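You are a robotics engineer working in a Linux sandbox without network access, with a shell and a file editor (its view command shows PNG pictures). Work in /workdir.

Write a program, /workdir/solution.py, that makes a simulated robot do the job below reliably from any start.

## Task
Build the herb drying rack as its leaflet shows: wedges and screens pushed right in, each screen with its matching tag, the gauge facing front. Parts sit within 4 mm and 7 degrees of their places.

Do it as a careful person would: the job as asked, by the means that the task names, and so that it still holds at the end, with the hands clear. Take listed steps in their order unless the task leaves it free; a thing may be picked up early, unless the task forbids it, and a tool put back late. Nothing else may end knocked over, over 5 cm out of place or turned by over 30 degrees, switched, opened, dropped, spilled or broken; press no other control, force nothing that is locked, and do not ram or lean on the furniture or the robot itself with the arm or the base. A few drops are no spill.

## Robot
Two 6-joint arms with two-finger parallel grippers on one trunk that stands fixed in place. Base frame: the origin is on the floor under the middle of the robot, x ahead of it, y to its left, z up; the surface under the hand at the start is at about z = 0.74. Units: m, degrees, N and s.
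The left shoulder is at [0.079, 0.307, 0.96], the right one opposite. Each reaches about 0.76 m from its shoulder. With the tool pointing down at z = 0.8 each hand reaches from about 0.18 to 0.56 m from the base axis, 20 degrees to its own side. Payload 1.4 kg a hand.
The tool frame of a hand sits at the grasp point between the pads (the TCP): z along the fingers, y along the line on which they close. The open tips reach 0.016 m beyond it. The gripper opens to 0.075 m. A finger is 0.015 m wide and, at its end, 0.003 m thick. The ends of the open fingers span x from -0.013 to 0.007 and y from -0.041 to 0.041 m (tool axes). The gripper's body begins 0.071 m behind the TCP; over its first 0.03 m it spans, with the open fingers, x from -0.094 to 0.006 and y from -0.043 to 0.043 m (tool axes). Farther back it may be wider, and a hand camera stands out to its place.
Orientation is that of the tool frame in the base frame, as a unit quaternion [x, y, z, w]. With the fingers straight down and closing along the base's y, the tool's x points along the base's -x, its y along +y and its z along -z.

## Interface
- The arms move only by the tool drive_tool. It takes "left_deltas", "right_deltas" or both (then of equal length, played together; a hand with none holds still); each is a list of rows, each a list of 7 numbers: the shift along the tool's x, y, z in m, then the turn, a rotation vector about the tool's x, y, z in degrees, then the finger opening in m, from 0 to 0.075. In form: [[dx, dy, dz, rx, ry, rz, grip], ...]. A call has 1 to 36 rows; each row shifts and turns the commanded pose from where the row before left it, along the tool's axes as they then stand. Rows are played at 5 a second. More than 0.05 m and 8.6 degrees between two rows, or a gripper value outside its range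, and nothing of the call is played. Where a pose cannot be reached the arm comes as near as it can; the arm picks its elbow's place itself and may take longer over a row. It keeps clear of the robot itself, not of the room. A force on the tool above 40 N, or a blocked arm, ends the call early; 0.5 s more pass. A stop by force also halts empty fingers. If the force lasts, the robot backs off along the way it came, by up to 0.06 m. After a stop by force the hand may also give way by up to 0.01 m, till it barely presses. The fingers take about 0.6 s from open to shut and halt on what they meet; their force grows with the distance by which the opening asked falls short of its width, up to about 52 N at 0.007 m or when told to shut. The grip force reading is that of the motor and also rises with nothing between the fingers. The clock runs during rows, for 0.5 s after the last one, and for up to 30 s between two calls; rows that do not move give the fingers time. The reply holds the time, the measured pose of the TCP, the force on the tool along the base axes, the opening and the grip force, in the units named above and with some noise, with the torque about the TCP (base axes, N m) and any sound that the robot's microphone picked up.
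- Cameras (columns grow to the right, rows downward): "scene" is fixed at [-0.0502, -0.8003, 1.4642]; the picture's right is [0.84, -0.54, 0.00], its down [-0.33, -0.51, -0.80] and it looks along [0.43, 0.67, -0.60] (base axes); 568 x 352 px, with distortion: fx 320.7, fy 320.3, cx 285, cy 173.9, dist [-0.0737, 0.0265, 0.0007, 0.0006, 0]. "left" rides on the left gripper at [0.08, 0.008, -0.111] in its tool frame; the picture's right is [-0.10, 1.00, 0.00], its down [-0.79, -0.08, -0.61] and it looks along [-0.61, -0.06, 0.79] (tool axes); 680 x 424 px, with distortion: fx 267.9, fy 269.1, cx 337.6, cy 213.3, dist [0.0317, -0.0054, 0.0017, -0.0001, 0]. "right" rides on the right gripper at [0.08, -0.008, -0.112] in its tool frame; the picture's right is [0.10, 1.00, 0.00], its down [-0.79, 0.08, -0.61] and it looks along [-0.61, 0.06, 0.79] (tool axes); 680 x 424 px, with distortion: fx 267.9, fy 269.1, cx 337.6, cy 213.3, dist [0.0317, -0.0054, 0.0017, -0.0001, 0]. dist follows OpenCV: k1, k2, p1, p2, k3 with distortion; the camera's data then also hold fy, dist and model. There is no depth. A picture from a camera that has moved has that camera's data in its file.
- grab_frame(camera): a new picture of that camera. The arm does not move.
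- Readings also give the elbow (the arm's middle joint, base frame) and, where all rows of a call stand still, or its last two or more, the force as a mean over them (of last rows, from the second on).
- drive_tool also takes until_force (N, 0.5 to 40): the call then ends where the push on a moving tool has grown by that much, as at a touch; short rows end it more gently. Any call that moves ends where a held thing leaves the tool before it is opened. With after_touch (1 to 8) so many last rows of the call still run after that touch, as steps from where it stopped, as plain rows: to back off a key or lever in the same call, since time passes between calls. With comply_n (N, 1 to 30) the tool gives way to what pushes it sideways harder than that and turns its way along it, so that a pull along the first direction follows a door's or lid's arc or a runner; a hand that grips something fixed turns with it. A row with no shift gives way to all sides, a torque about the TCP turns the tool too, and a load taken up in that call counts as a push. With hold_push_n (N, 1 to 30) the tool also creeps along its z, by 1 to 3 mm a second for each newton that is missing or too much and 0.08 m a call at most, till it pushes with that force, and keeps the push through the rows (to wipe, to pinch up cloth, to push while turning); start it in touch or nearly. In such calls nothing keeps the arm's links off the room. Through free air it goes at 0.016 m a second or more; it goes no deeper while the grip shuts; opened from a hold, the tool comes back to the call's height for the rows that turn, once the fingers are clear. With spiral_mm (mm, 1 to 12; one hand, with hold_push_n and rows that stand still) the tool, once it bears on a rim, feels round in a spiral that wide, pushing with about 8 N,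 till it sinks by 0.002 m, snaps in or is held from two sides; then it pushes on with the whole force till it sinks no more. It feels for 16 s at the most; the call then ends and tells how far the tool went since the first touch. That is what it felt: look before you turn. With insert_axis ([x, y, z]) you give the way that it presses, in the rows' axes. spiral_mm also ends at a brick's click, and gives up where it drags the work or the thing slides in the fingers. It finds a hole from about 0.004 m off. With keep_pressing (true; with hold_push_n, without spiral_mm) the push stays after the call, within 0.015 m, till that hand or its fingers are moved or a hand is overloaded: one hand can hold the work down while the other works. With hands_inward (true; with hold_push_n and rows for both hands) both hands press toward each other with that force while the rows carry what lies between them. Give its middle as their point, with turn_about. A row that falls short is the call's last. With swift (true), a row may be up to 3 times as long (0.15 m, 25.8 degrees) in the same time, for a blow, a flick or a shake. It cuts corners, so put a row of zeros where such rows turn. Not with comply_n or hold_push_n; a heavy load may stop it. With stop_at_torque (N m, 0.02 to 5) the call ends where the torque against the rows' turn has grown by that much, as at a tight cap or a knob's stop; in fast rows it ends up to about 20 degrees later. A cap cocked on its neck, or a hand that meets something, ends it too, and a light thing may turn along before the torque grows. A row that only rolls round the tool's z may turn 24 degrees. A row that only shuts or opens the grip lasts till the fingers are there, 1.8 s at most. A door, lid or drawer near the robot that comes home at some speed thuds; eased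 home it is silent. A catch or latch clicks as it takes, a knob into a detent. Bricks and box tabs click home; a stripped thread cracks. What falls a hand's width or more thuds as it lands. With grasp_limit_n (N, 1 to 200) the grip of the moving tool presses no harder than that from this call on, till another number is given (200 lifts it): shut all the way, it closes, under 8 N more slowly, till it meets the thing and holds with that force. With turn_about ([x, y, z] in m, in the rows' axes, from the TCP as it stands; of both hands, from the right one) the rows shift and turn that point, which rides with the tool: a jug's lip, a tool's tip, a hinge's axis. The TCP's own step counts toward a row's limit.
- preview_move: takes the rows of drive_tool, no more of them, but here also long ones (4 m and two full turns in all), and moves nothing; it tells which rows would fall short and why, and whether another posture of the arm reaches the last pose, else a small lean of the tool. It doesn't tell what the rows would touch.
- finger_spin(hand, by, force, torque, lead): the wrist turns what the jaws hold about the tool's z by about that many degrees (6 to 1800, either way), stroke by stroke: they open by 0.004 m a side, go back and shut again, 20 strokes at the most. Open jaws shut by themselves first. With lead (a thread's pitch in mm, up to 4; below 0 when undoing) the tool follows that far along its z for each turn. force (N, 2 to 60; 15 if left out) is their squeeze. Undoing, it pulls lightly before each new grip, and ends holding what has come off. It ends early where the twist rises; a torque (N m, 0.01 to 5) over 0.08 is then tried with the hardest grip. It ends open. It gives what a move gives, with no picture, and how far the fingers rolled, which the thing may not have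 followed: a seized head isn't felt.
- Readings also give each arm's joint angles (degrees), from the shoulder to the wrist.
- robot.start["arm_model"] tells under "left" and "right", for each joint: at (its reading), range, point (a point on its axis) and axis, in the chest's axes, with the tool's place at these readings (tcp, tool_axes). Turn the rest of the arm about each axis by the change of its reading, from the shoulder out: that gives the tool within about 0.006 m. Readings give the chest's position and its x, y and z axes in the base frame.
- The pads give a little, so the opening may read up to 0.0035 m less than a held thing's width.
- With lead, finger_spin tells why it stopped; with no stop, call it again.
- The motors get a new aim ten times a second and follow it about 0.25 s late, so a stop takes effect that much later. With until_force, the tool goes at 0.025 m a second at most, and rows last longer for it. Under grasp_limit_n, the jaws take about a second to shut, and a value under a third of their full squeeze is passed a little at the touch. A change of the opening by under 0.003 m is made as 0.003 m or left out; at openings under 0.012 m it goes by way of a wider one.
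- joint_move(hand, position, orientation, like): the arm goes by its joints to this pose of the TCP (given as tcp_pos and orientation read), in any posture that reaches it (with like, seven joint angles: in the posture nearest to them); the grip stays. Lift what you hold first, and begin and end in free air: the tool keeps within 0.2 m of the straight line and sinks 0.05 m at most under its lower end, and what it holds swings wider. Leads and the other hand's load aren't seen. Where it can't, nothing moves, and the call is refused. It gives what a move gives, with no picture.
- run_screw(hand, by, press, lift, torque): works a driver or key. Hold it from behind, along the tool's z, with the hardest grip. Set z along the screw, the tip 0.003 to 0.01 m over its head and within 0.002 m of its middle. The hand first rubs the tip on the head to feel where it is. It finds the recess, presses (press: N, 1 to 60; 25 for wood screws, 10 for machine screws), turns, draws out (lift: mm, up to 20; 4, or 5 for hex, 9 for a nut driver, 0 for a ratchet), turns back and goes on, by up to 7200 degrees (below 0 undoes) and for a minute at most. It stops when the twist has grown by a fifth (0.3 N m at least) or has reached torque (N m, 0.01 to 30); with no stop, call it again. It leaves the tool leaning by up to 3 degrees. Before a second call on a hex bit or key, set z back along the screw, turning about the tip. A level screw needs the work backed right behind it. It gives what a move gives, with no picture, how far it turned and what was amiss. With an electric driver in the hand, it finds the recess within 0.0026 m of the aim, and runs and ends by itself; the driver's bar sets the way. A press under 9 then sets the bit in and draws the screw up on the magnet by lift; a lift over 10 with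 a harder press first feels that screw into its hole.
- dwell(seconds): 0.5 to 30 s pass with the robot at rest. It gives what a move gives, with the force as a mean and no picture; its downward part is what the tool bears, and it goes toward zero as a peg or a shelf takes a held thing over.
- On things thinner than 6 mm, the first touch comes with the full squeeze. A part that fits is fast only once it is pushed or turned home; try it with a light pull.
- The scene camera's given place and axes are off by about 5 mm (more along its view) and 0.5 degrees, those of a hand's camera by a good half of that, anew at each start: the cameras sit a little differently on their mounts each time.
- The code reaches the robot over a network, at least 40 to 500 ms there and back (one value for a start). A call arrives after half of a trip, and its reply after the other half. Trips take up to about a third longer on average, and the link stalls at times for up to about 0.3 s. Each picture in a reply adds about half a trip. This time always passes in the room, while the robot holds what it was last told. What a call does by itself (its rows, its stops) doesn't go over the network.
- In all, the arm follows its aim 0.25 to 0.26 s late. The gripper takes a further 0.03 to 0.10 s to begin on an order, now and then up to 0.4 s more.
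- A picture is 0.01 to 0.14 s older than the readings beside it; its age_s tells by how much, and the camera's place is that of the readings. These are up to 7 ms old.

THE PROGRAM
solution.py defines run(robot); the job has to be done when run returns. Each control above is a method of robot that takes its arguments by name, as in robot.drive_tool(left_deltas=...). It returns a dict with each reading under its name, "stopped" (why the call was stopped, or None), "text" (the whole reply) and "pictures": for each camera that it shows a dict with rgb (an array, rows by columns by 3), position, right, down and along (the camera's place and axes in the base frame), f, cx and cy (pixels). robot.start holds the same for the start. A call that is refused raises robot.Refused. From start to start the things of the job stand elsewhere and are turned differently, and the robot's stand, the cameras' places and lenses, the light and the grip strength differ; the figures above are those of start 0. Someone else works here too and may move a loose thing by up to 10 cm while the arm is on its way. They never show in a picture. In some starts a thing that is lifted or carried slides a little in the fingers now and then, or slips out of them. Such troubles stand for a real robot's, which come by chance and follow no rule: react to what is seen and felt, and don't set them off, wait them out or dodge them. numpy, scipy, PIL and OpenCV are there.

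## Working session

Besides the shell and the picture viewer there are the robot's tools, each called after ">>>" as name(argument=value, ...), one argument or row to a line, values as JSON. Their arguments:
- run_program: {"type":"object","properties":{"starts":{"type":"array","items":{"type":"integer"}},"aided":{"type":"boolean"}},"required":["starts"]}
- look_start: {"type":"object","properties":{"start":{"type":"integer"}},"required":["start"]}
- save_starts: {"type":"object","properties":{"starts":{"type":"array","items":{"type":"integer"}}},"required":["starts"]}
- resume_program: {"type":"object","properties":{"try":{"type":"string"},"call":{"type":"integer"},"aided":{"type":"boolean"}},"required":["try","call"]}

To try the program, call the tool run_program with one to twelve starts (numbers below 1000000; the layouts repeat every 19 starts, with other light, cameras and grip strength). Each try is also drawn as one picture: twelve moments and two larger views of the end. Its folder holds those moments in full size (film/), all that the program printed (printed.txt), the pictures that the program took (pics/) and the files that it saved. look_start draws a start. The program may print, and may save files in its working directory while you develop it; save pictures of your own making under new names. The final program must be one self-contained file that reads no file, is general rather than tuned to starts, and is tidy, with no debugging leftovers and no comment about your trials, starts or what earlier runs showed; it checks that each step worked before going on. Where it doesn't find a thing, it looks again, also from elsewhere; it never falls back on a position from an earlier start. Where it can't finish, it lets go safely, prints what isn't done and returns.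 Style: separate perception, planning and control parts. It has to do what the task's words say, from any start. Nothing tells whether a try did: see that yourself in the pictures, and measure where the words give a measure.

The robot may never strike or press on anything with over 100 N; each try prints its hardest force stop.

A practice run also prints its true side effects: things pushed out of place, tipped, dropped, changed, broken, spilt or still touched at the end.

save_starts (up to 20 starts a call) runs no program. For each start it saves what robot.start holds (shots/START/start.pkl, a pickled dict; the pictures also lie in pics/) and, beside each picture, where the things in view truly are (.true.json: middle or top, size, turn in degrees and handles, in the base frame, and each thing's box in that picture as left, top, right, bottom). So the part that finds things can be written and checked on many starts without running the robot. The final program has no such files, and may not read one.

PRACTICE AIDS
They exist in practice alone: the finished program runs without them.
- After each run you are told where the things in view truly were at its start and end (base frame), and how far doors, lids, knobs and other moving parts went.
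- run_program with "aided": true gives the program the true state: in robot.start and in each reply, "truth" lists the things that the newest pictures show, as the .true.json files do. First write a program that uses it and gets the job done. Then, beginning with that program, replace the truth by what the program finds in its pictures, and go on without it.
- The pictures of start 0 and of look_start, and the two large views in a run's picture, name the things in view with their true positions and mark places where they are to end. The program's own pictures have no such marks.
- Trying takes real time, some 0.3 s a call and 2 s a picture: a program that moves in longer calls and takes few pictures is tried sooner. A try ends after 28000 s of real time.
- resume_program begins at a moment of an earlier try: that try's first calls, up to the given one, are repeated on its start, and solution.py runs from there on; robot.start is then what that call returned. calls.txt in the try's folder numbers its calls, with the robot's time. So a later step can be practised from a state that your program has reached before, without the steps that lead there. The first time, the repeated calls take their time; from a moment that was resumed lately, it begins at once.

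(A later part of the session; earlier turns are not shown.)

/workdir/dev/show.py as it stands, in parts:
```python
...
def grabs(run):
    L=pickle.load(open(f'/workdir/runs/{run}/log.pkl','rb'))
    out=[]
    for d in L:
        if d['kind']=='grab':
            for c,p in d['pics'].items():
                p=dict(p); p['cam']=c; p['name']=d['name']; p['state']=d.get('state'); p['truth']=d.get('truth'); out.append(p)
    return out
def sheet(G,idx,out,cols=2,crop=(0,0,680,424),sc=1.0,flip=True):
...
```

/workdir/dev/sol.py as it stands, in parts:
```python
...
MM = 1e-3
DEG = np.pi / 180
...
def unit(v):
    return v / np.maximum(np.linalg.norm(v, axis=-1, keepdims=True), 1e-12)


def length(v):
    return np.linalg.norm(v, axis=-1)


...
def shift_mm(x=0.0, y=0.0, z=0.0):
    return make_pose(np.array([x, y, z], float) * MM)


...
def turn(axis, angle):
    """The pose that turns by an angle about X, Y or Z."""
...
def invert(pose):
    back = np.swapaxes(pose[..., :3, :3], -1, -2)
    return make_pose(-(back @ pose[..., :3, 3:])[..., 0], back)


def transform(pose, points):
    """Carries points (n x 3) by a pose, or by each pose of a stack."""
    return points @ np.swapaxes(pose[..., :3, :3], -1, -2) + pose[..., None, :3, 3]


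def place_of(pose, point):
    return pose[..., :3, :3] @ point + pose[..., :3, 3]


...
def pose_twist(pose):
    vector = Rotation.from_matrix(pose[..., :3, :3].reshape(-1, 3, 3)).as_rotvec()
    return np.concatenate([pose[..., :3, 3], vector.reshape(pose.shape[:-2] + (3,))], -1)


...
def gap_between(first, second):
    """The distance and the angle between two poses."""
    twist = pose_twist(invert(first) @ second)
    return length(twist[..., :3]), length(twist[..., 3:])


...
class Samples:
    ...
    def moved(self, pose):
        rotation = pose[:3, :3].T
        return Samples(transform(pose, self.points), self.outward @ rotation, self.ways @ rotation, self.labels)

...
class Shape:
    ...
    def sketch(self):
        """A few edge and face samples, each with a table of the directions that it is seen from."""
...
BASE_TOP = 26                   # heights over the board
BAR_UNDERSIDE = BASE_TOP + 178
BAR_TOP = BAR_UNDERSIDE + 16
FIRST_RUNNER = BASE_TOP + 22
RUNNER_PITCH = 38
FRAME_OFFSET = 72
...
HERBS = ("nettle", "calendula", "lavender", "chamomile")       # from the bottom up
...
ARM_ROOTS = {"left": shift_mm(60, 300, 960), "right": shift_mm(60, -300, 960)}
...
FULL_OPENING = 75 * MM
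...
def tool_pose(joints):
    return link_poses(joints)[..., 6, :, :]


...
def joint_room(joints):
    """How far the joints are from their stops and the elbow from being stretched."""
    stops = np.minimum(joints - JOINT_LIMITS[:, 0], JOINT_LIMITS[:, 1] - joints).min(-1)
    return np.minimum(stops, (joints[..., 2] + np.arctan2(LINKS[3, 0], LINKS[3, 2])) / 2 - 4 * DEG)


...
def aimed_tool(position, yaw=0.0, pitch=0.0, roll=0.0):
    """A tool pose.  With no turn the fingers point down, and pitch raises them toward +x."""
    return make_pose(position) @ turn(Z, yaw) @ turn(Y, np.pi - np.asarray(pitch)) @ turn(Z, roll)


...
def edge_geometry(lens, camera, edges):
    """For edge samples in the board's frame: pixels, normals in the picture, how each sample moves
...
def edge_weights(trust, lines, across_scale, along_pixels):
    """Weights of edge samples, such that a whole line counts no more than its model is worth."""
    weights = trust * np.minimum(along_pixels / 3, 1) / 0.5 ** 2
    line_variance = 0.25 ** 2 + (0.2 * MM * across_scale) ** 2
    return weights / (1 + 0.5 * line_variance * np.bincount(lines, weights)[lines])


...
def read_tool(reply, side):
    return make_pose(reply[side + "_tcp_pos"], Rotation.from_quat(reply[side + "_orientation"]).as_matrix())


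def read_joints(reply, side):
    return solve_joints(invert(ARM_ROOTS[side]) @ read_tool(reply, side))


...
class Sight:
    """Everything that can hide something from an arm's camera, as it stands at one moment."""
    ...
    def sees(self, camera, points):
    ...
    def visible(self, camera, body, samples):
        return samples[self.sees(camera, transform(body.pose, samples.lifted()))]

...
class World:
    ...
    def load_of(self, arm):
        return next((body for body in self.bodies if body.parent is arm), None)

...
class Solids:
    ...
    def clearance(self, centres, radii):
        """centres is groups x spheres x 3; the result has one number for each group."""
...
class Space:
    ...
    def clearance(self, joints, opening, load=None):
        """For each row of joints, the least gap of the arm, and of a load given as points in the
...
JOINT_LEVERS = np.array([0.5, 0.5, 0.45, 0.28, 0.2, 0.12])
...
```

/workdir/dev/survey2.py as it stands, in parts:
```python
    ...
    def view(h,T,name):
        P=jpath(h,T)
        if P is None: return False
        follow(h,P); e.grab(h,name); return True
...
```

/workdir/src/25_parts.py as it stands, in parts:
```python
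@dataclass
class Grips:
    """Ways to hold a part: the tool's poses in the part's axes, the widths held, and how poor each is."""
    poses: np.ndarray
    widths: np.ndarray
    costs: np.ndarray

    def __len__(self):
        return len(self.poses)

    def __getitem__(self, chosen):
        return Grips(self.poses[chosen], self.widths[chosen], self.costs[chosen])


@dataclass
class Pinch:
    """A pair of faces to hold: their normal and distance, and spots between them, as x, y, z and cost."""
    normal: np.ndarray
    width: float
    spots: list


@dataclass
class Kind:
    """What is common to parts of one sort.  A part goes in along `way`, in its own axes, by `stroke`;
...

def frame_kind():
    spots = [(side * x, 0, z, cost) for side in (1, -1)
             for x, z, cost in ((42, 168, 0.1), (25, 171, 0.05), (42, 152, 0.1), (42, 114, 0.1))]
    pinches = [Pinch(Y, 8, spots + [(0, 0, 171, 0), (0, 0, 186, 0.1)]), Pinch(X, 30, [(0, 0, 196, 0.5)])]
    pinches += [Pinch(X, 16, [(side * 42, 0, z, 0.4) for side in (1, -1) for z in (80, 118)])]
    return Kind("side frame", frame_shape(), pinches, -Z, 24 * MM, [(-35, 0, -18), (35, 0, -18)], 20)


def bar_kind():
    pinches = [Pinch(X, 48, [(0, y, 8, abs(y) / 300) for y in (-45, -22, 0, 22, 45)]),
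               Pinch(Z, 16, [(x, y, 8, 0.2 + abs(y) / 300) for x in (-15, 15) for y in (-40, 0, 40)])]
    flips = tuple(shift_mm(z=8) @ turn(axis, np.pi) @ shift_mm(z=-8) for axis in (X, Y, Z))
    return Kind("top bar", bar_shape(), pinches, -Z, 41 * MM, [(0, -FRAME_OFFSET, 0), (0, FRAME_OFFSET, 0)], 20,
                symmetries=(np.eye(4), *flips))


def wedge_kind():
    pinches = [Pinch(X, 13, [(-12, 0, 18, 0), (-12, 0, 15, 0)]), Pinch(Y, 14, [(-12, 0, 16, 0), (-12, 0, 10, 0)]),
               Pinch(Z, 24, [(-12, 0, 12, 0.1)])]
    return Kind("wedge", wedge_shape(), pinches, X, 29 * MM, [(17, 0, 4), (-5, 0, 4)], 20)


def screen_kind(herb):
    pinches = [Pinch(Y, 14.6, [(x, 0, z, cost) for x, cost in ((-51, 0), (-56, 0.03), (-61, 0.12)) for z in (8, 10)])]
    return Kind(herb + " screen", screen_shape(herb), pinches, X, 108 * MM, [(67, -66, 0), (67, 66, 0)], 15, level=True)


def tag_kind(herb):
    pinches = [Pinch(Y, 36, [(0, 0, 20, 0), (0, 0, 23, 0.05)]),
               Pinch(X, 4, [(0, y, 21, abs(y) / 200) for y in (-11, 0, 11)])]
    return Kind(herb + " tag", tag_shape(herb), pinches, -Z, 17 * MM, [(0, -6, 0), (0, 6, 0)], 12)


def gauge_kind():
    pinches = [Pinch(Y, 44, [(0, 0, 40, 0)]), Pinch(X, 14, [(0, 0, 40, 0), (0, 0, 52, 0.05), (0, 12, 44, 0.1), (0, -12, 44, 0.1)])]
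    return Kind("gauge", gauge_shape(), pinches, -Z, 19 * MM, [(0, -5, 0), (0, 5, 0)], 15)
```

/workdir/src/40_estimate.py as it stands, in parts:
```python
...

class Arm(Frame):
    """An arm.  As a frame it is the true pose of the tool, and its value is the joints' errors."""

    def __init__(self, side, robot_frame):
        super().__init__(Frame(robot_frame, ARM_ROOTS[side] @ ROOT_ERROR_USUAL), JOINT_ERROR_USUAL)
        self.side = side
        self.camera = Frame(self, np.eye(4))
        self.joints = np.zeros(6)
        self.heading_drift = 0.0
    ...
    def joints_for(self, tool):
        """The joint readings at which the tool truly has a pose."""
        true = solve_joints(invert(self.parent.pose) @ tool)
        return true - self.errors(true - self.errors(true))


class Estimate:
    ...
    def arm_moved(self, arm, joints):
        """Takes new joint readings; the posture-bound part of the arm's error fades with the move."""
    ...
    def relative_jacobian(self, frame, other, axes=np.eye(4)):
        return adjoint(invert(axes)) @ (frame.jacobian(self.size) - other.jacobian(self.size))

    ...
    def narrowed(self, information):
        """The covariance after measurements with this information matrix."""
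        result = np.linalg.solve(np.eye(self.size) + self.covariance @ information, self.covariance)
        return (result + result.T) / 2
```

View /workdir/start0/pics/000_scene.png

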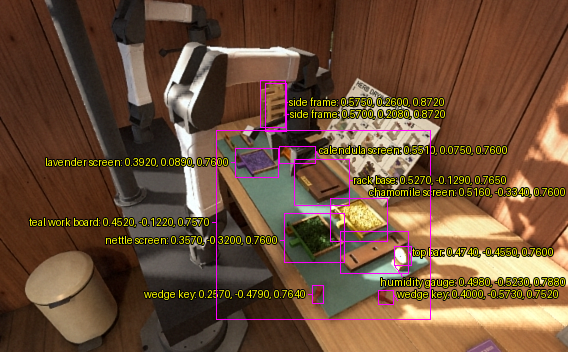

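```bash
cd /workdir && ls v | head -80; python3 tab.py | head -60; cat shots/0/pics/000_scene.true.json | head -c 2500; cat dev/r1.py | head -30; sed -n 1,200p dev/mmodel.py | grep -n "def truth_poses" -A 32
```

```text
a.png
b.png
b0.pkl
b0_1.pkl
b0_2.2.pkl
c0.pkl
c12.pkl
c2.pkl
c6.pkl
cams.pkl
col.pkl
g0.png
g1.png
g2.png
left0.png
o1
o2
rep.pkl
right0.png
scene0.png
scenes_a.png
scenes_b.png
== 0 True board [0.452, -0.122, 0.757] -95.0 L [0.2974, 0.401, 0.9899] R [0.3073, -0.2471, 0.9927] 16
   wedge key          [-0.012 -0.454] [0.4, -0.573, 0.752] yaw -148.0 tilt 0 [0.74, 0.764]
   wedge key          [-0.163 -0.373] [0.257, -0.479, 0.764] yaw 122.0 tilt 0 [0.752, 0.776]
== 1 True board [0.406, -0.108, 0.757] -90.0 L [0.2681, 0.0551, 0.993] R [0.3344, -0.2096, 0.9925] 16
   top bar            [-0.008 -0.42 ] [0.398, -0.528, 0.76] yaw -153.0 tilt 0 [0.752, 0.768]
   wedge key          [-0.189 -0.346] [0.217, -0.454, 0.747] yaw 58.0 tilt 90 [0.74, 0.754]
   wedge key          [-0.127 -0.425] [0.279, -0.533, 0.764] yaw 157.0 tilt 0 [0.752, 0.776]
== 2 True board [0.435, -0.058, 0.757] -85.0 L [0.2589, 0.0895, 0.9924] R [0.2857, -0.1725, 0.9927] 16
   wedge key          [-0.167 -0.316] [0.296, -0.387, 0.764] yaw 136.0 tilt 0 [0.752, 0.776]
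   wedge key          [-0.068 -0.401] [0.402, -0.463, 0.764] yaw 91.0 tilt 0 [0.752, 0.776]
== 3 True board [0.495, -0.036, 0.757] -90.0 L [0.2529, 0.1047, 1.0195] R [0.2711, -0.4488, 1.0274] 16
   nettle screen      [-0.076 -0.148] [0.419, -0.184, 0.76] yaw 89.0 tilt 0 [0.752, 0.768]
   wedge key          [-0.021 -0.031] [0.474, -0.067, 0.764] yaw 171.0 tilt 0 [0.752, 0.776]
   wedge key          [-0.021 -0.416] [0.474, -0.452, 0.764] yaw 121.0 tilt 0 [0.752, 0.776]
== 4 False board [0.472, 0.011, 0.872] -92.0 L [0.2362, 0.4913, 1.0283] R [0.2829, -0.431, 0.9899] 16
   humidity gauge     [ 0.081 -0.308] [0.542, -0.3, 0.783] yaw 78.0 tilt 0 [0.752, 0.814]
   lavender screen    [-0.095  0.198] [0.384, 0.212, 0.76] yaw -27.0 tilt 0 [0.752, 0.768]
   top bar            [-0.099 -0.411] [0.359, -0.396, 0.76] yaw -80.0 tilt 0 [0.752, 0.768]
   wedge key          [-0.132 -0.05 ] [0.338, -0.034, 0.764] yaw 156.0 tilt 0 [0.752, 0.776]
   wedge key          [ 0.122 -0.459] [0.578, -0.452, 0.747] yaw 100.0 tilt 90 [0.74, 0.754]
== 5 False board [0.509, -0.094, 0.872] -92.0 L [0.2871, 0.425, 0.9926] R [0.2294, -0.4947, 0.9919] 14
   humidity gauge     [ 0.076 -0.395] [0.571, -0.491, 0.788] yaw 0.0 tilt 0 [0.757, 0.819]
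   wedge key          [-0.16 -0.35] [0.337, -0.438, 0.764] yaw -120.0 tilt 0 [0.752, 0.776]
   wedge key          [-0.111 -0.466] [0.382, -0.556, 0.747] yaw -103.0 tilt 90 [0.74, 0.754]
== 6 True board [0.437, -0.032, 0.757] -90.0 L [0.2412, 0.1271, 1.0335] R [0.2629, -0.0733, 0.9925] 16
   wedge key          [-0.155 -0.019] [0.282, -0.051, 0.764] yaw -87.0 tilt 0 [0.752, 0.776]
   wedge key          [-0.074 -0.427] [0.363, -0.459, 0.764] yaw 85.0 tilt 0 [0.752, 0.776]
== 7 True board [0.428, -0.138, 0.757] -91.0 L [0.2718, 0.0368, 0.9942] R [0.3288, -0.2177, 0.9924] 16
   humidity gauge     [-0.086 -0.445] [0.334, -0.581, 0.758] yaw 78.0 tilt 63 [0.724, 0.791]
   nettle screen      [-0.089 -0.206] [0.335, -0.342, 0.76] yaw -74.0 tilt 0 [0.752, 0.768]
   wedge key          [-0.095 -0.075] [0.332, -0.211, 0.764] yaw 109.0 tilt 0 [0.752, 0.776]
   wedge key          [ 0.12  -0.391] [0.541, -0.531, 0.764] yaw -62.0 tilt 0 [0.752, 0.776]
== 8 False board [0.481, -0.069, 0.872] -95.0 L [0.2828, 0.432, 0.9906] R [0.2358, -0.4894, 0.9942] 15
   humidity gauge     [ 0.084 -0.439] [0.526, -0.514, 0.771] yaw -6.0 tilt 0 [0.74, 0.802]
   top bar            [ 0.046 -0.329] [0.498, -0.401, 0.76] yaw 90.0 tilt 0 [0.752, 0.768]
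   wedge key          [-0.144 -0.391] [0.303, -0.446, 0.764] yaw -135.0 tilt 0 [0.752, 0.776]
   wedge key          [ 0.184 -0.358] [0.633, -0.442, 0.747] yaw 5.0 tilt 90 [0.74, 0.754]
== 9 True board [0.481, -0.048, 0.757] -96.0 L [0.2764, 0.4413, 0.9908] R [0.2897, -0.1658, 0.9925] 16
   humidity gauge     [ 0.075 -0.42 ] [0.512, -0.474, 0.783] yaw -16.0 tilt 0 [0.752, 0.814]
   wedge key          [-0.068 -0.39 ] [0.373, -0.429, 0.764] yaw -76.0 tilt 0 [0.752, 0.776]
   wedge key          [-0.118 -0.443] [0.317, -0.476, 0.759] yaw -170.0 tilt 26 [0.74, 0.778]
== 10 False board [0.405, 0.048, 0.872] -88.0 L [0.2429, 0.4834, 0.9911] R [0.2765, -0.4403, 1.0153] 16
   chamomile screen   [ 0.099 -0.194] [0.511, -0.142, 0.76] yaw 179.0 tilt 0 [0.752, 0.768]
   wedge key          [-0.123 -0.427] [0.297, -0.383, 0.764] yaw -109.0 tilt 0 [0.752, 0.776]
   wedge key          [ 0.114 -0.392] [0.533, -0.34, 0.764] yaw -8.0 tilt 0 [0.752, 0.776]
== 11 True board [0.452, -0.074, 0.757] -87.0 L [0.3041, 0.1352, 0.9927] R [0.2485, -0.1096, 1.0243] 16
   calendula screen   [0.099 0.218] [0.539, 0.149, 0.76] yaw 13.0 tilt 0 [0.752, 0.768]
   humidity gauge     [ 0.086 -0.427] [0.56, -0.496, 0.783] yaw 25.0 tilt 0 [0.752, 0.814]
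   wedge key          [-0.103 -0.007] [0.349, -0.086, 0.764] yaw -129.0 tilt 0 [0.752, 0.776]
   wedge key          [ 0.008 -0.443] [0.483, -0.516, 0.747] yaw -89.0 tilt 90 [0.74, 0.754]
== 12 True board [0.381, -0.126, 0.757] -95.0 L [0.2728, -0.0019, 0.9935] R [0.3006, -0.2552, 1.0135] 16
   wedge key          [-0.154 -0.342] [0.198, -0.453, 0.764] yaw 176.0 tilt 0 [0.752, 0.776]
   wedge key          [-0.115 -0.434] [0.229, -0.548, 0.764] yaw 179.0 tilt 0 [0.752, 0.776]
== 13 True board [0.473, -0.136, 0.757] -94.0 L [0.2706, 0.0397, 0.9932] R [0.3018, -0.2546, 0.9926] 16
   top bar            [-0.035 -0.396] [0.41, -0.529, 0.76] yaw -9.0 tilt 0 [0.752, 0.768]
   wedge key          [-0.137 -0.314] [0.314, -0.44, 0.764] yaw -6.0 tilt 0 [0.752, 0.776]
   wedge key          [ 0.071 -0.318] [0.522, -0.458, 0.764] yaw 19.0 tilt 0 [0.752, 0.776]
== 14 True board [0.445, 0.069, 0.757] -89.0 L [0.2856, 0.173, 0.9925] R [0.2872, -0.4267, 0.9907] 16
   top bar            [-0.045 -0.424] [0.407, -0.356, 0.76] yaw -174.0 tilt 0 [0.752, 0.768]
   wedge key          [ 0.071 -0.319] [0.522, -0.249, 0.764] yaw -174.0 tilt 0 [0.752, 0.776]
{"time_s": 0.0, "things": [{"name": "side frame", "centre": [0.575, 0.26, 0.872], "size": [0.022, 0.1, 0.231], "yaw": -95.0, "tilt": 0, "foot_top_z": [0.756, 0.987], "box": [260, 80, 285, 127]}, {"name": "side frame", "centre": [0.57, 0.208, 0.872], "size": [0.022, 0.1, 0.231], "yaw": 85.0, "tilt": 0, "foot_top_z": [0.756, 0.987], "box": [265, 83, 286, 131]}, {"name": "top bar", "centre": [0.474, -0.455, 0.76], "size": [0.196, 0.048, 0.016], "yaw": -5.0, "tilt": 0, "foot_top_z": [0.752, 0.768], "box": [340, 231, 408, 273]}, {"name": "wedge key", "centre": [0.4, -0.573, 0.752], "size": [0.037, 0.014, 0.024], "yaw": 117.0, "tilt": 0, "foot_top_z": [0.74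, 0.764], "box": [378, 290, 393, 304]}, {"name": "wedge key", "centre": [0.257, -0.479, 0.764], "size": [0.037, 0.014, 0.024], "yaw": 27.0, "tilt": 0, "foot_top_z": [0.752, 0.776], "box": [312, 285, 323, 303]}, {"name": "humidity gauge", "centre": [0.498, -0.523, 0.788], "size": [0.044, 0.014, 0.062], "yaw": -95.0, "tilt": 0, "foot_top_z": [0.757, 0.819], "box": [394, 246, 411, 265]}, {"name": "nettle screen", "centre": [0.357, -0.32, 0.76], "size": [0.152, 0.136, 0.016], "yaw": -95.0, "tilt": 0, "foot_top_z": [0.752, 0.768], "handles": [[0.302, -0.315, 0.76]], "box": [284, 213, 344, 262]}, {"name": "nettle tag", "centre": [0.366, 0.22, 0.771], "size": [0.036, 0.004, 0.028], "yaw": -95.0, "tilt": 0, "foot_top_z": [0.757, 0.785]}, {"name": "calendula screen", "centre": [0.551, 0.075, 0.76], "size": [0.152, 0.136, 0.016], "yaw": -95.0, "tilt": 0, "foot_top_z": [0.752, 0.768], "handles": [[0.497, 0.08, 0.76]], "box": [279, 146, 315, 163]}, {"name": "calendula tag", "centre": [0.371, 0.282, 0.771], "size": [0.036, 0.004, 0.028], "yaw": -95.0, "tilt": 0, "foot_top_z": [0.757, 0.785]}, {"name": "lavender screen", "centre": [0.392, 0.089, 0.76], "size": [0.152, 0.136, 0.016], "yaw": -95.0, "tilt": 0, "foot_top_z": [0.752, 0.768], "handles": [[0.337, 0.093, 0.76]], "box": [235, 148, 278, 177]}, {"name": "lavender tag", "centre": [0.435, 0.214, 0.771], "size": [0.036, 0.004, 0.028], "yaw": -95.0, "tilt": 0, "foot_top_z": [0.757, 0.785]}, {"name": "chamomile screen", "centre": [0.516, -0.334, 0.76], "size": [0.152, 0.136, 0.016], "yaw": -95.0, "tilt": 0, "foot_top_z": [0.752, 0.768], "handles": [[0.462, -0.329, 0.76]], "box": [330, 198, 387, 241]}, {"name": "chamomile tag", "centre": [0.441, 0.276, 0.771], "size": [0.036, 0.004, 0.028], "yaw": -95.0, "tilt": 0, "foot_top_z": [0.757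, 0.785]}, {"name": "teal work board", from lib0 import *
np.set_printoptions(precision=0,suppress=True,linewidth=220)
BO=[(0.452,-0.122,-5),(0.406,-0.108,0),(0.435,-0.058,5),(0.495,-0.036,0),(0.472,0.011,-2),(0.509,-0.094,-2),(0.437,-0.032,0),(0.428,-0.138,-1),(0.481,-0.069,-5),(0.481,-0.048,-6),(0.405,0.048,2),(0.452,-0.074,3),(0.381,-0.126,-5),(0.473,-0.136,-4),(0.445,0.069,1),(0.402,-0.023,0),(0.399,-0.049,6),(0.484,-0.04,-7),(0.414,0,-6),(0.52,-0.14,-7),(0.52,0.07,7),(0.52,-0.14,7),(0.37,0.07,7),(0.37,-0.14,-7)]
TB=np.array([T_of(Rz(np.radians(a)),[x,y,0.752]) for x,y,a in BO])
def show(name,h,Ts):
    m=np.min([ik2(h,TB@T)[1] for T in Ts],0); print('%-28s'%name,h[0],' '.join('%3d'%min(x,99) if x>0 else '  .' for x in m))
if __name__=='__main__':
  print(' '*30,' '.join('%3d'%i for i in range(len(BO))))
  for th in(30,40,50,60,75):
    show('frame pick %d'%th,'left',[tool([0.048,0.365,z],0,th) for z in(0.19,0.23)])
    show('frame R place %d'%th,'left',[tool([0.033,-0.072,z],0,th) for z in(0.19,0.23)])
  for th in(35,45,55):
    for h in('left','right'):
        show('screen place %d'%th,h,[tool([x,0,z],0,th) for z in(0.056,0.175) for x in(-0.11,0.0)])
  for th in(25,35,45,55):
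    show('tag pick %d'%th,'left',[tool([x,y,z],0,th) for z in(0.03,0.06) for x in(-0.12,-0.05) for y in(0.334,0.396)])
    show('tag place %d'%th,'left',[tool([0.005,0.044,z],0,th) for z in(0.075,0.21)])
    show('screen pick %d'%th,'left',[tool([x,0.205,z],0,th) for z in(0.012,0.06) for x in(-0.135,0.025)])
    show('screen pick %d'%th,'right',[tool([x,-0.205,z],0,th) for z in(0.012,0.06) for x in(-0.135,0.025)])
  for th in(35,45,55,65):
    show('wedge %d'%th,'right',[tool([0.07,y,0.245],0,th) for y in(-0.05,0.05)])
    show('gauge %d'%th,'right',[tool([0.07,0,z],0,th) for z in(0.25,0.28)])
  print('bar across width: best margin over hands, tilt, flip, offset')
  for tmax in(20,35,45,60):
    best=np.full(len(BO),-99.)
    for h in('left','right'):
      for yaw in(90,-90):
        for th in np.arange(-tmax,tmax+1,5):
          for y in(-0.05,-0.025,0,0.025,0.05):
            best=np.maximum(best,np.min([ik2(h,TB@tool([0.075,y,z],yaw,th))[1] for z in(0.215,0.255)],0))
34:def truth_poses(truth):
35-    P={}; flat=np.array([1e-3,1e-3,0,0,0,0.02]); all6=np.array([1e-3]*3+[0.02]*3)
36-    for t in truth:
37-        n=t['name']; c=np.array(t['centre']); c[2]=t['foot_top_z'][0]; y=t['yaw']
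38-        if n=='teal work board': c[2]=0.752; P['board']=('board',yawT(c,y+90),np.zeros(6))
39-        if n=='rack base': P['base']=('base',yawT(c,y+90),flat)
40-        if n=='top bar': P['bar']=('bar',yawT(c,y+90),flat)
41-        if n.endswith('screen'): P[n]=('screen',yawT(c,y+90),flat)
42-        if n.endswith('tag'): P[n]=('tag',yawT(c,y+90),all6)
43-        if n=='wedge key': P['wedge%d'%sum(k.startswith('wedge') for k in P)]=('wedge',yawT(c,y+WEDGE_TURN),flat)
44-        if n=='side frame':
45-            c[2]=0.774; P['frame%d'%sum(k.startswith('frame') for k in P)]=('frame',yawT(c,y-90)@yawT([0,-0.002,0],0),all6)
46-    return P
47-WEDGE_TURN=180
```

```bash
cd /workdir && for r in runs/*; do echo $r; ls $r; ls $r/pics | wc -l; done; cat dev/show.py; cat dev/survey1.py; ls runs/002_start0/pics | head -40
```

```text
runs/002_start0
calls.txt
film
film.png
log.pkl
pics
printed.txt
solution.py
12
runs/003_start0
calls.txt
film
film.png
log.pkl
pics
printed.txt
solution.py
60
runs/004_start0
calls.txt
film
film.png
log.pkl
pics
printed.txt
solution.py
118
runs/005_start0
calls.txt
film
film.png
log.pkl
pics
printed.txt
solution.py
32
runs/006_start12
calls.txt
film
film.png
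log.pkl
pics
printed.txt
solution.py
92
runs/006_start2
calls.txt
film
film.png
log.pkl
pics
printed.txt
solution.py
92
runs/006_start6
calls.txt
film
film.png
log.pkl
pics
printed.txt
solution.py
100
import pickle,cv2,sys,numpy as np
def grabs(run):
    L=pickle.load(open(f'/workdir/runs/{run}/log.pkl','rb'))
    out=[]
    for d in L:
        if d['kind']=='grab':
            for c,p in d['pics'].items():
                p=dict(p); p['cam']=c; p['name']=d['name']; p['state']=d.get('state'); p['truth']=d.get('truth'); out.append(p)
    return out
def sheet(G,idx,out,cols=2,crop=(0,0,680,424),sc=1.0,flip=True):
    ims=[]
    for i in idx:
        im=G[i]['rgb'][crop[1]:crop[3],crop[0]:crop[2],::-1]
        if flip: im=im[::-1,::-1]
        im=cv2.resize(im,None,fx=sc,fy=sc,interpolation=cv2.INTER_CUBIC)
        cv2.putText(im,str(i),(5,20),0,0.7,(0,255,255),2); ims.append(im)
    while len(ims)%cols: ims.append(ims[0]*0)
    cv2.imwrite(out,np.vstack([np.hstack(ims[i:i+cols]) for i in range(0,len(ims),cols)]))
def look(p,yaw,pitch,gap=0.05,xoff=0.035):
    T=tool([0,0,0],yaw,pitch)
    T[:3,3]=np.array(p)-T[:3,:3]@np.array([xoff,0,gap])
    return T
def run(robot):
    e=Ex(robot)
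    K={h:Kin(robot.start['arm_model'][h]) for h in('left','right')}
    def view(h,T,name):
        q,err=K[h].ik(T)
        if err>1e-3: print('unreachable',name,q); return
        e.go(h,T,still=2); e.grab(h,name)
    h='right'
    e.go(h,tool([0.45,-0.15,1.0],0,30))
    a=np.radians(-8); fw=np.array([np.cos(a),np.sin(a),0]); lf=np.array([-np.sin(a),np.cos(a),0])
    c=np.array([0.76,-0.136,0.873]); up=np.array([0,0,0.265])+fw*0.193
    for v,us in((0.25,(0.12,0,-0.12)),(-0.03,(-0.12,0,0.12)),(-0.28,(0.12,0,-0.12))):
        for u in us:
            view(h,look(c+lf*u+up*v,-8,45,0.06),'leaf')
    e.go(h,tool([0.5,-0.2,0.95],0,20))
    for yaw,pitch in((-5,0),(-5,35),(40,30),(-50,30),(85,10)):
        view(h,look([0.527,-0.129,0.778],yaw,pitch,0.06),'base')
    e.go(h,tool([0.4,-0.3,0.9],0,0))
    for yaw,pitch in((-5,-10),(-5,20),(40,15),(-50,15),(-95,15)):
        view(h,look([0.34,-0.32,0.768],yaw,pitch,0.04,0.04),'nettle')
    e.go(h,tool([0.42,-0.4,0.92],0,0))
    for yaw,pitch in((-5,0),(-5,35),(-50,35),(-95,20)):
        view(h,look([0.474,-0.48,0.79],yaw,pitch,0.06,0.03),'bar')
    e.go(h,tool([0.4,-0.5,0.9],-20,0))
    for yaw,pitch in((27,0),(-20,30),(-63,35),(-110,20)):
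        view(h,look([0.40,-0.573,0.755],yaw,pitch,0.045,0.025),'wedge')
    e.go(h,tool([0.3,-0.35,1.0]))
    h='left'
    for yaw,pitch in((-5,-10),(-5,25),(40,20),(-50,20)):
        view(h,look([0.40,0.25,0.78],yaw,pitch,0.04,0.03),'tags')
    e.go(h,tool([0.40,0.25,0.95],0,30))
    for p,yaw,pitch in(([0.53,0.235,0.80],-5,45),([0.53,0.235,0.88],-5,60),([0.53,0.235,0.97],-5,45),([0.56,0.235,0.99],-5,10),([0.53,0.21,0.97],40,45),([0.53,0.21,0.85],45,55),([0.57,0.20,0.85],80,55),([0.57,0.20,0.96],80,50)):
        view(h,look(p,yaw,pitch,0.07,0.03),'frames')
    e.save()
000_left.json
000_left.png
000_right.json
000_right.png
000_scene.json
000_scene.png
003_right.json
003_right.png
006_right.json
006_right.png
007_scene.json
007_scene.png
```

```bash
cd /workdir/dev && python3 -c "
from show import *
G=grabs('003_start0'); print([ (i,g['name']) for i,g in enumerate(G)])
sheet(G,[0,1,2,5,4,3,6,7,8],'../v/a.png',cols=3,crop=(170,0,510,230),sc=2.0)
"
```

```text
[(0, 'leaf'), (1, 'leaf'), (2, 'base'), (3, 'base'), (4, 'base'), (5, 'base'), (6, 'nettle'), (7, 'nettle'), (8, 'nettle'), (9, 'nettle'), (10, 'nettle'), (11, 'bar'), (12, 'bar'), (13, 'bar'), (14, 'wedge'), (15, 'wedge'), (16, 'wedge'), (17, 'wedge'), (18, 'tags'), (19, 'tags'), (20, 'tags'), (21, 'tags'), (22, 'frames'), (23, 'frames'), (24, 'frames'), (25, 'frames'), (26, 'frames')]
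```

View /workdir/v/a.png

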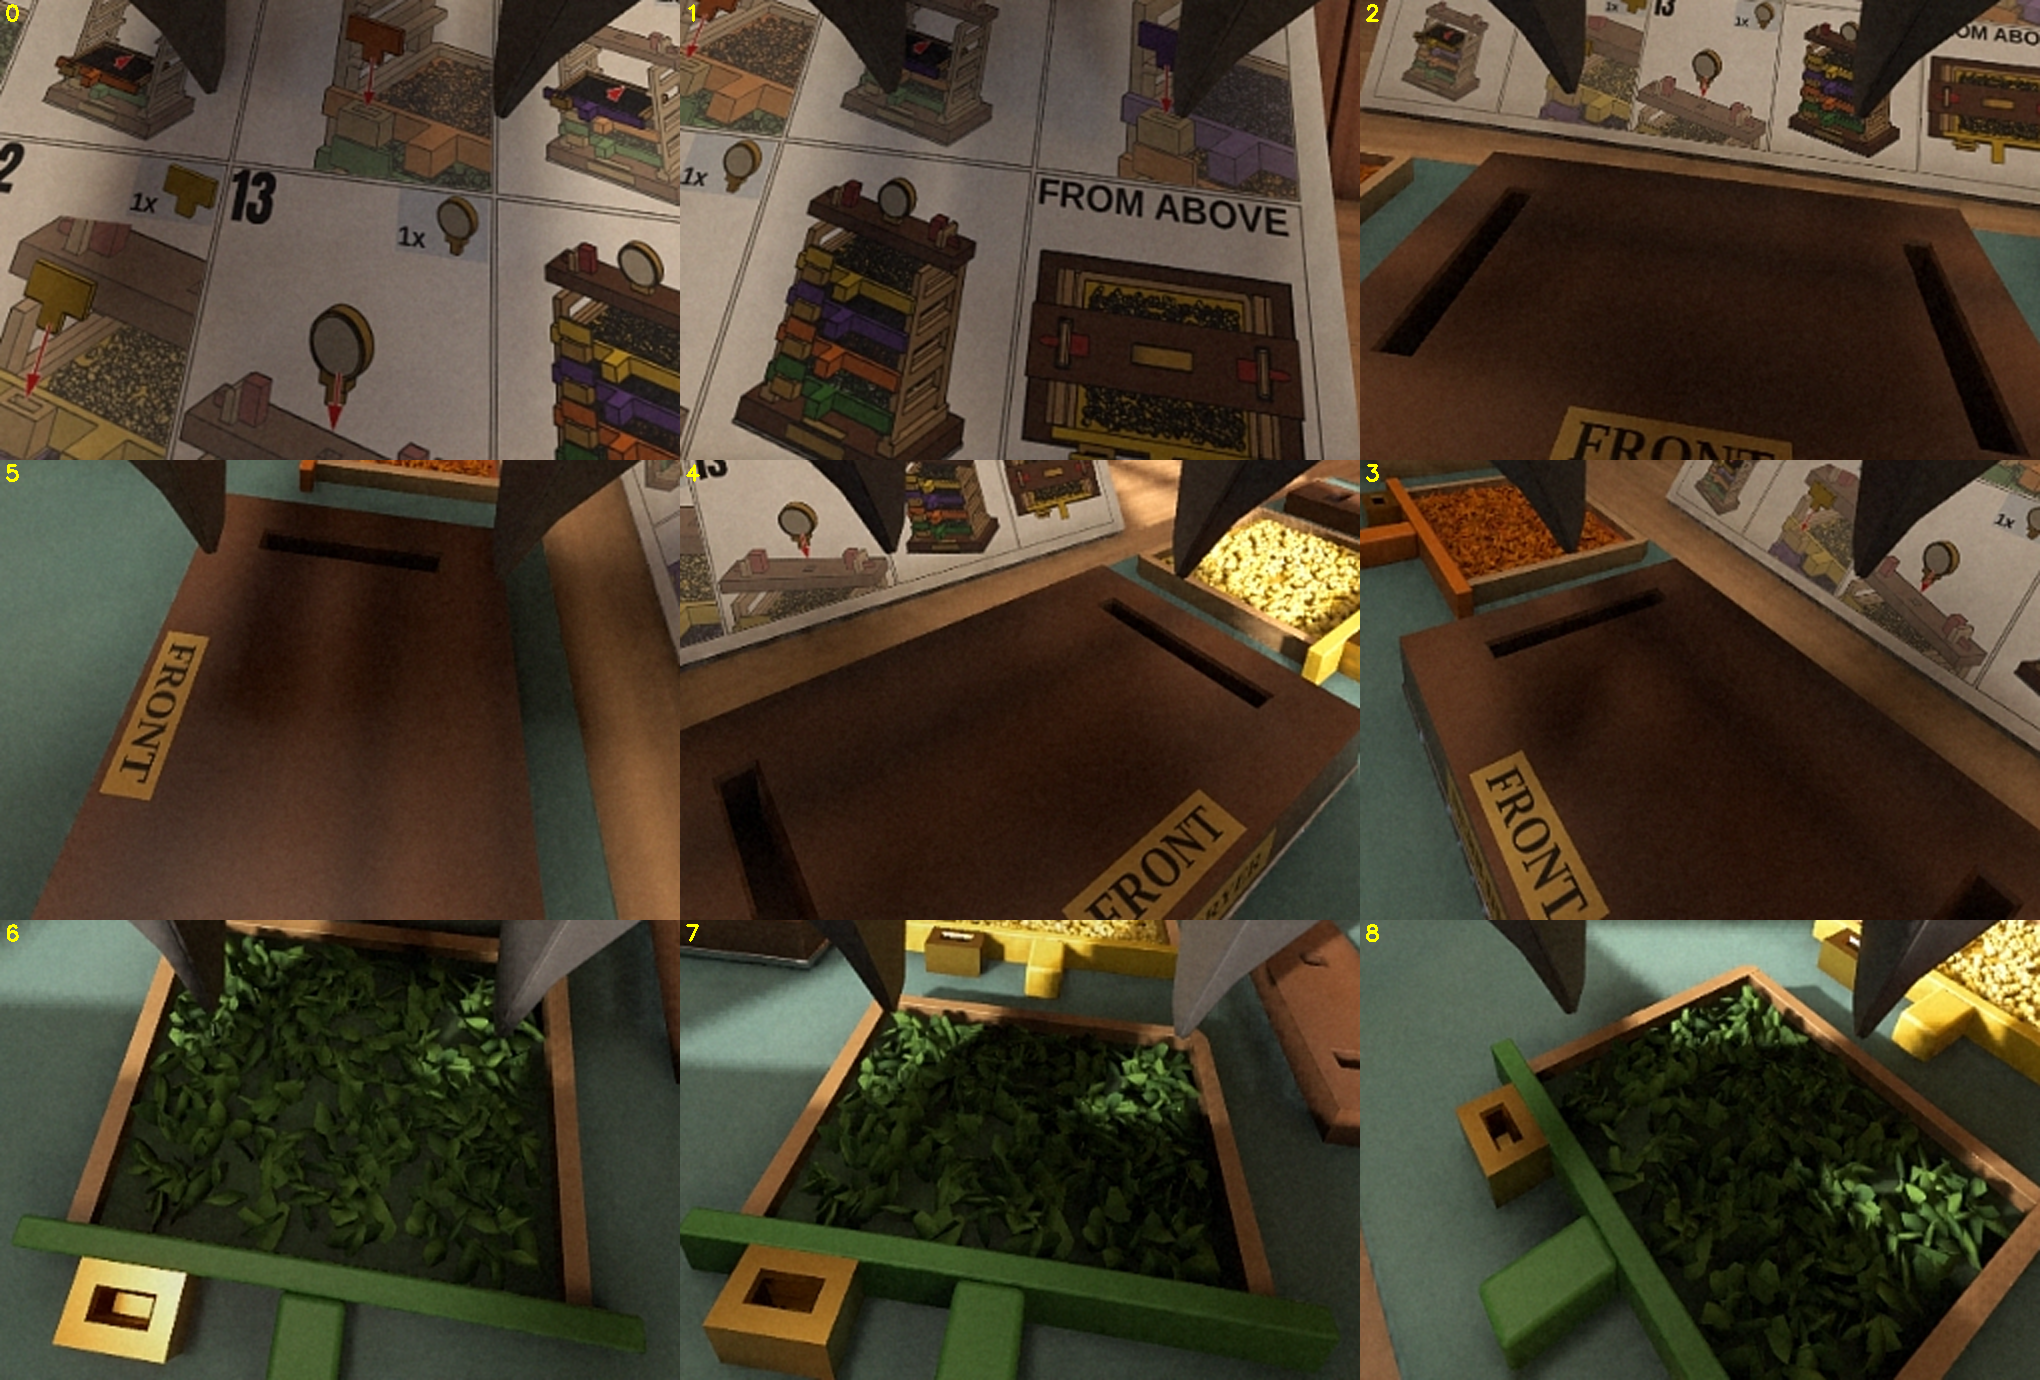

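```bash
cd /workdir && python3 - <<'EOF'
import re
s=open('src/25_parts.py').read()
head='''@dataclass
class Pinch:
    """A pair of faces to hold: their normal and distance, and spots between them, as x, y, z and cost."""
    normal: np.ndarray
    width: float
    spots: list


@dataclass(eq=False)
class Kind:
    """What is common to parts of one sort.  A part goes in along `way`, in its own axes, by `stroke`;
    `tips` are its points that have to find the way in, and `push` is the force that drives it home."""
    name: str
    shape: Shape
    pinches: list
    way: np.ndarray
    stroke: float
    tips: list
    push: float
    symmetries: tuple = (np.eye(4),)
    level: bool = False


'''
body=s[s.index('def frame_kind'):].rstrip()
tail='''


@dataclass(eq=False)
class Seat:
    """A part's place in the rack: its pose on the base, the seats of the parts that hold it, and
    the part once it is there."""
    name: str
    kind: Kind
    nominal: np.ndarray
    holders: tuple = ()
    part: object = None


def leaflet_seats():
    """The seats in the order of the leaflet's steps."""
    frame, wedge = frame_kind(), wedge_kind()
    frames = (Seat("right frame", frame, shift_mm(0, -FRAME_OFFSET, BASE_TOP)),
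              Seat("left frame", frame, shift_mm(0, FRAME_OFFSET, BASE_TOP) @ turn(Z, np.pi)))
    bar = Seat("top bar", bar_kind(), shift_mm(z=BAR_UNDERSIDE), frames)
    seats = [*frames, bar]
    for side, seat in zip(("right", "left"), frames):
        pinned = seat.nominal @ shift_mm(0, -1.5, BAR_TOP - BASE_TOP) @ turn(Z, -np.pi / 2)
        seats.append(Seat(side + " wedge", wedge, pinned, (seat,)))
    for level, herb in enumerate(HERBS):
        screen = Seat(herb + " screen", screen_kind(herb), shift_mm(-16, 0, FIRST_RUNNER + level * RUNNER_PITCH), frames)
        seats += [screen, Seat(herb + " tag", tag_kind(herb), screen.nominal @ shift_mm(-48.7, 44, 4), (screen,))]
    return [*seats, Seat("gauge", gauge_kind(), shift_mm(z=BAR_TOP - 13), (bar,))]


# Where the board's own holders keep parts, as far as they do.
HOLDER_POSES = {
    "side frame": [shift_mm(90, 337, 22), shift_mm(90, 393, 22) @ turn(Z, np.pi)],
    "nettle tag": [shift_mm(-115, 334, 5)], "calendula tag": [shift_mm(-115, 396, 5)],
    "lavender tag": [shift_mm(-45, 334, 5)], "chamomile tag": [shift_mm(-45, 396, 5)],
    "gauge": [shift_mm(80, -395, 5) @ turn(Z, quarter * np.pi / 2) for quarter in range(4)],
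}


'''
open('src/25_parts.py','w').write(head+body+tail)

s=open('src/40_estimate.py').read()
s=s.replace('''class Arm(Frame):''','''class Part(Body):
    """A loose part of the kit; seat is its place in the rack once it is there."""

    def __init__(self, kind):
        super().__init__(kind.name, kind.shape, known=False)
        self.kind, self.seat = kind, None


class Arm(Frame):''')
open('src/40_estimate.py','w').write(s)
EOF
cat > src/54_views.py <<'EOF'
# ==================================================================================================
# Planning: where to take pictures from
# ==================================================================================================

VIEW_ROOM = 4 * DEG
VIEW_CLEARANCE = 18 * MM
VIEWS_COMPARED = 24


def point_rows(points):
    """How points shift with a twist about the origin: three rows for each point."""
    return np.vstack([np.hstack([np.eye(3), np.cross(np.eye(3), point).T]) for point in points])


def view_postures(world, arm, space, foci, distances, lowest, shunned):
    """Random free postures whose camera has one of the foci in view, from none of the shunned directions."""
    rng, count = world.rng, 1500
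    focus = foci[rng.integers(len(foci), size=count)]
    outward = focus - arm.parent.pose[:3, 3]
    tools = aimed_tool(np.zeros(3), np.arctan2(outward[:, 1], outward[:, 0]) + rng.normal(0, 50 * DEG, count),
                       rng.uniform(-25, 95, count) * DEG, rng.normal(0, 40 * DEG, count))
    rays = unit(world.lenses[arm].rays(rng.uniform((190, 60), (490, 200), (count, 2))))
    in_tool = transform(arm.camera.value, rays * rng.uniform(*distances, (count, 1)))
    tools[:, :3, 3] = focus - (tools[:, :3, :3] @ in_tool[..., None])[..., 0]
    joints, eyes = arm.joints_for(tools), place_of(tools, arm.camera.value[:3, 3])
    good = (joint_room(joints) > VIEW_ROOM) & (np.minimum(tools[:, 2, 3], eyes[:, 2]) > lowest)
    for eye in shunned:
        good &= (unit(eyes - focus) * unit(eye - focus)).sum(1) < np.cos(25 * DEG)
    joints = joints[good][:12 * VIEWS_COMPARED]
    return joints[space.clearance(joints, arm.opening) > VIEW_CLEARANCE][:VIEWS_COMPARED] if len(joints) else joints


def ranked_views(world, spaces, foci, distances, worth, lowest=0.0, shunned=()):
    """Pairs of an arm and its joints, the most worthwhile first; `spaces` has the room of each arm
    that may move, and worth(arm, sight) rates an arm as it stands."""
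    views = []
    for arm, space in spaces.items():
        sight, present = Sight(world, arm), arm.joints
        for joints in view_postures(world, arm, space, np.reshape(foci, (-1, 3)), distances, lowest, shunned):
            arm.joints = joints
            views.append((worth(arm, sight) * np.exp(-0.25 * length((joints - present) * JOINT_LEVERS)), arm, joints))
            arm.joints = present
    return [(arm, joints) for value, arm, joints in sorted(views, key=lambda view: -view[0]) if value > 0]


def measuring_worth(world, bodies, question):
    """Rates a view by how much it would sharpen some quantities, given as rows over the unknowns."""
    estimate = world.estimate
    before = np.trace(question @ estimate.covariance @ question.T)

    def worth(arm, sight):
        camera, information = arm.camera.pose, np.zeros((estimate.size, estimate.size))
        for body in bodies:
            few = body.shape.sketch[0][0]
            edges = sight.visible(camera, body, few).moved(body.pose)
            if len(edges) >= 8:
                _, _, rows, across, along = edge_geometry(sight.lens, camera, edges)
                share = 0.3 * len(body.shape.edges) / len(few)
                weights = edge_weights(share, edges.labels, across, along * body.shape.spacing)
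                jacobian = estimate.relative_jacobian(body, arm.camera)
                information += jacobian.T @ ((rows.T * weights) @ rows) @ jacobian
        return np.log(before / np.trace(question @ estimate.narrowed(information) @ question.T))

    return worth


def sharpness(sight, camera, points):
    """From 0 to 1, how well a camera shows small things at points on the ground."""
    offsets = camera[:3, 3] - points
    return sight.sees(camera, points) * np.minimum(0.3 / length(offsets), 1) ** 2 * np.clip(1.5 * unit(offsets)[:, 2], 0, 1)


def covering_worth(points, needs):
    """Rates a view by how much it shows of ground that needs looking at."""
    return lambda arm, sight: needs @ sharpness(sight, arm.camera.pose, points)


EOF
cat > src/60_control.py <<'EOF'
# ==================================================================================================
# Control
# ==================================================================================================

ROWS_PER_CALL = 36
FASTEST_ROW = 35 * MM
FASTEST_LOADED_ROW = 20 * MM
LARGEST_ROW_TURN = 7 * DEG


class Setback(Exception):
    """A step did not go as planned; it may be tried again."""


def commanded_pose(arm, joints):
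    """The pose, in the robot's frame, that is read at these joint angles."""
    return ARM_ROOTS[arm.side] @ tool_pose(joints)


def paced(poses, gaps, fastest):
    """Thins closely spaced poses to rows, which are the shorter the less clearance there is."""
    shifts, angles = gap_between(poses[:-1], poses[1:])
    travelled = np.cumsum(shifts + 0.1 * angles)
    near = np.array([gaps[max(0, i - 8):i + 10].min() for i in range(len(shifts))])
    steps = np.clip(np.minimum(0.8 * near, 6 * MM + 0.6 * np.minimum(travelled, travelled[-1] - travelled)), 4 * MM, fastest)
    shares = np.maximum((shifts + 0.1 * angles) / steps, angles / LARGEST_ROW_TURN)
    rows, filled = [], 0.0
    for pose, share in zip(poses, shares):
        if filled + share > 1 and filled > 0:
            rows.append(pose)
            filled = 0.0
        filled += share
    return [*rows, poses[-1]]


class Rig:
    """The robot's controls, kept in step with the estimate."""

    def __init__(self, robot, world):
        self.robot, self.world = robot, world
        self.commands = {arm: read_tool(robot.start, arm.side) for arm in world.arms}
        self.grips = {arm: FULL_OPENING for arm in world.arms}
        self.reply = robot.start

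    def _take(self, reply):
        self.reply = reply
        for arm in self.world.arms:
            if arm.side + "_tcp_pos" in reply:
                self.world.estimate.arm_moved(arm, read_joints(reply, arm.side))
                arm.opening = max(reply[arm.side + "_grip_width"], 0.0)

    def force(self, arm):
        """The force on a tool, in the board's axes."""
        return self.world.robot.pose[:3, :3] @ self.reply[arm.side + "_force"]

    def drive(self, arm, poses, still=0, **options):
        """Plays commanded poses as rows; returns why that was cut short, or None."""
        poses = [self.commands[arm], *poses]
        poses = np.array(poses + poses[-1:] * still)
        twists = pose_twist(invert(poses[:-1]) @ poses[1:]) / (1, 1, 1, DEG, DEG, DEG)
        rows = [[*twist, self.grips[arm]] for twist in twists.round(6).tolist()]
        for first in range(0, len(rows), ROWS_PER_CALL):
            self._take(self.robot.drive_tool(**{arm.side + "_deltas": rows[first:first + ROWS_PER_CALL]}, **options))
            if self.reply["stopped"]:
                self.commands[arm] = commanded_pose(arm, arm.joints)
                return self.reply["stopped"]
        self.commands[arm] = poses[-1]
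        return None

    def set_fingers(self, arm, opening, **options):
        if abs(opening - self.grips[arm]) > 0.5 * MM:
            self.grips[arm] = float(np.clip(opening, 0, FULL_OPENING))
            self.drive(arm, [], still=3, **options)

    def follow(self, arm, joints, gaps):
        """Moves along a planned path."""
        fastest = FASTEST_LOADED_ROW if self.world.load_of(arm) else FASTEST_ROW
        stopped = self.drive(arm, paced(commanded_pose(arm, joints), gaps, fastest), still=1)
        if stopped:
            raise Setback(f"the {arm.side} arm was stopped: {stopped}")

    def picture(self, arm):
        return self.world.picture(arm, self.robot.grab_frame(camera=arm.side)["pictures"][arm.side]["rgb"])


EOF
```

```text
(no output)
```

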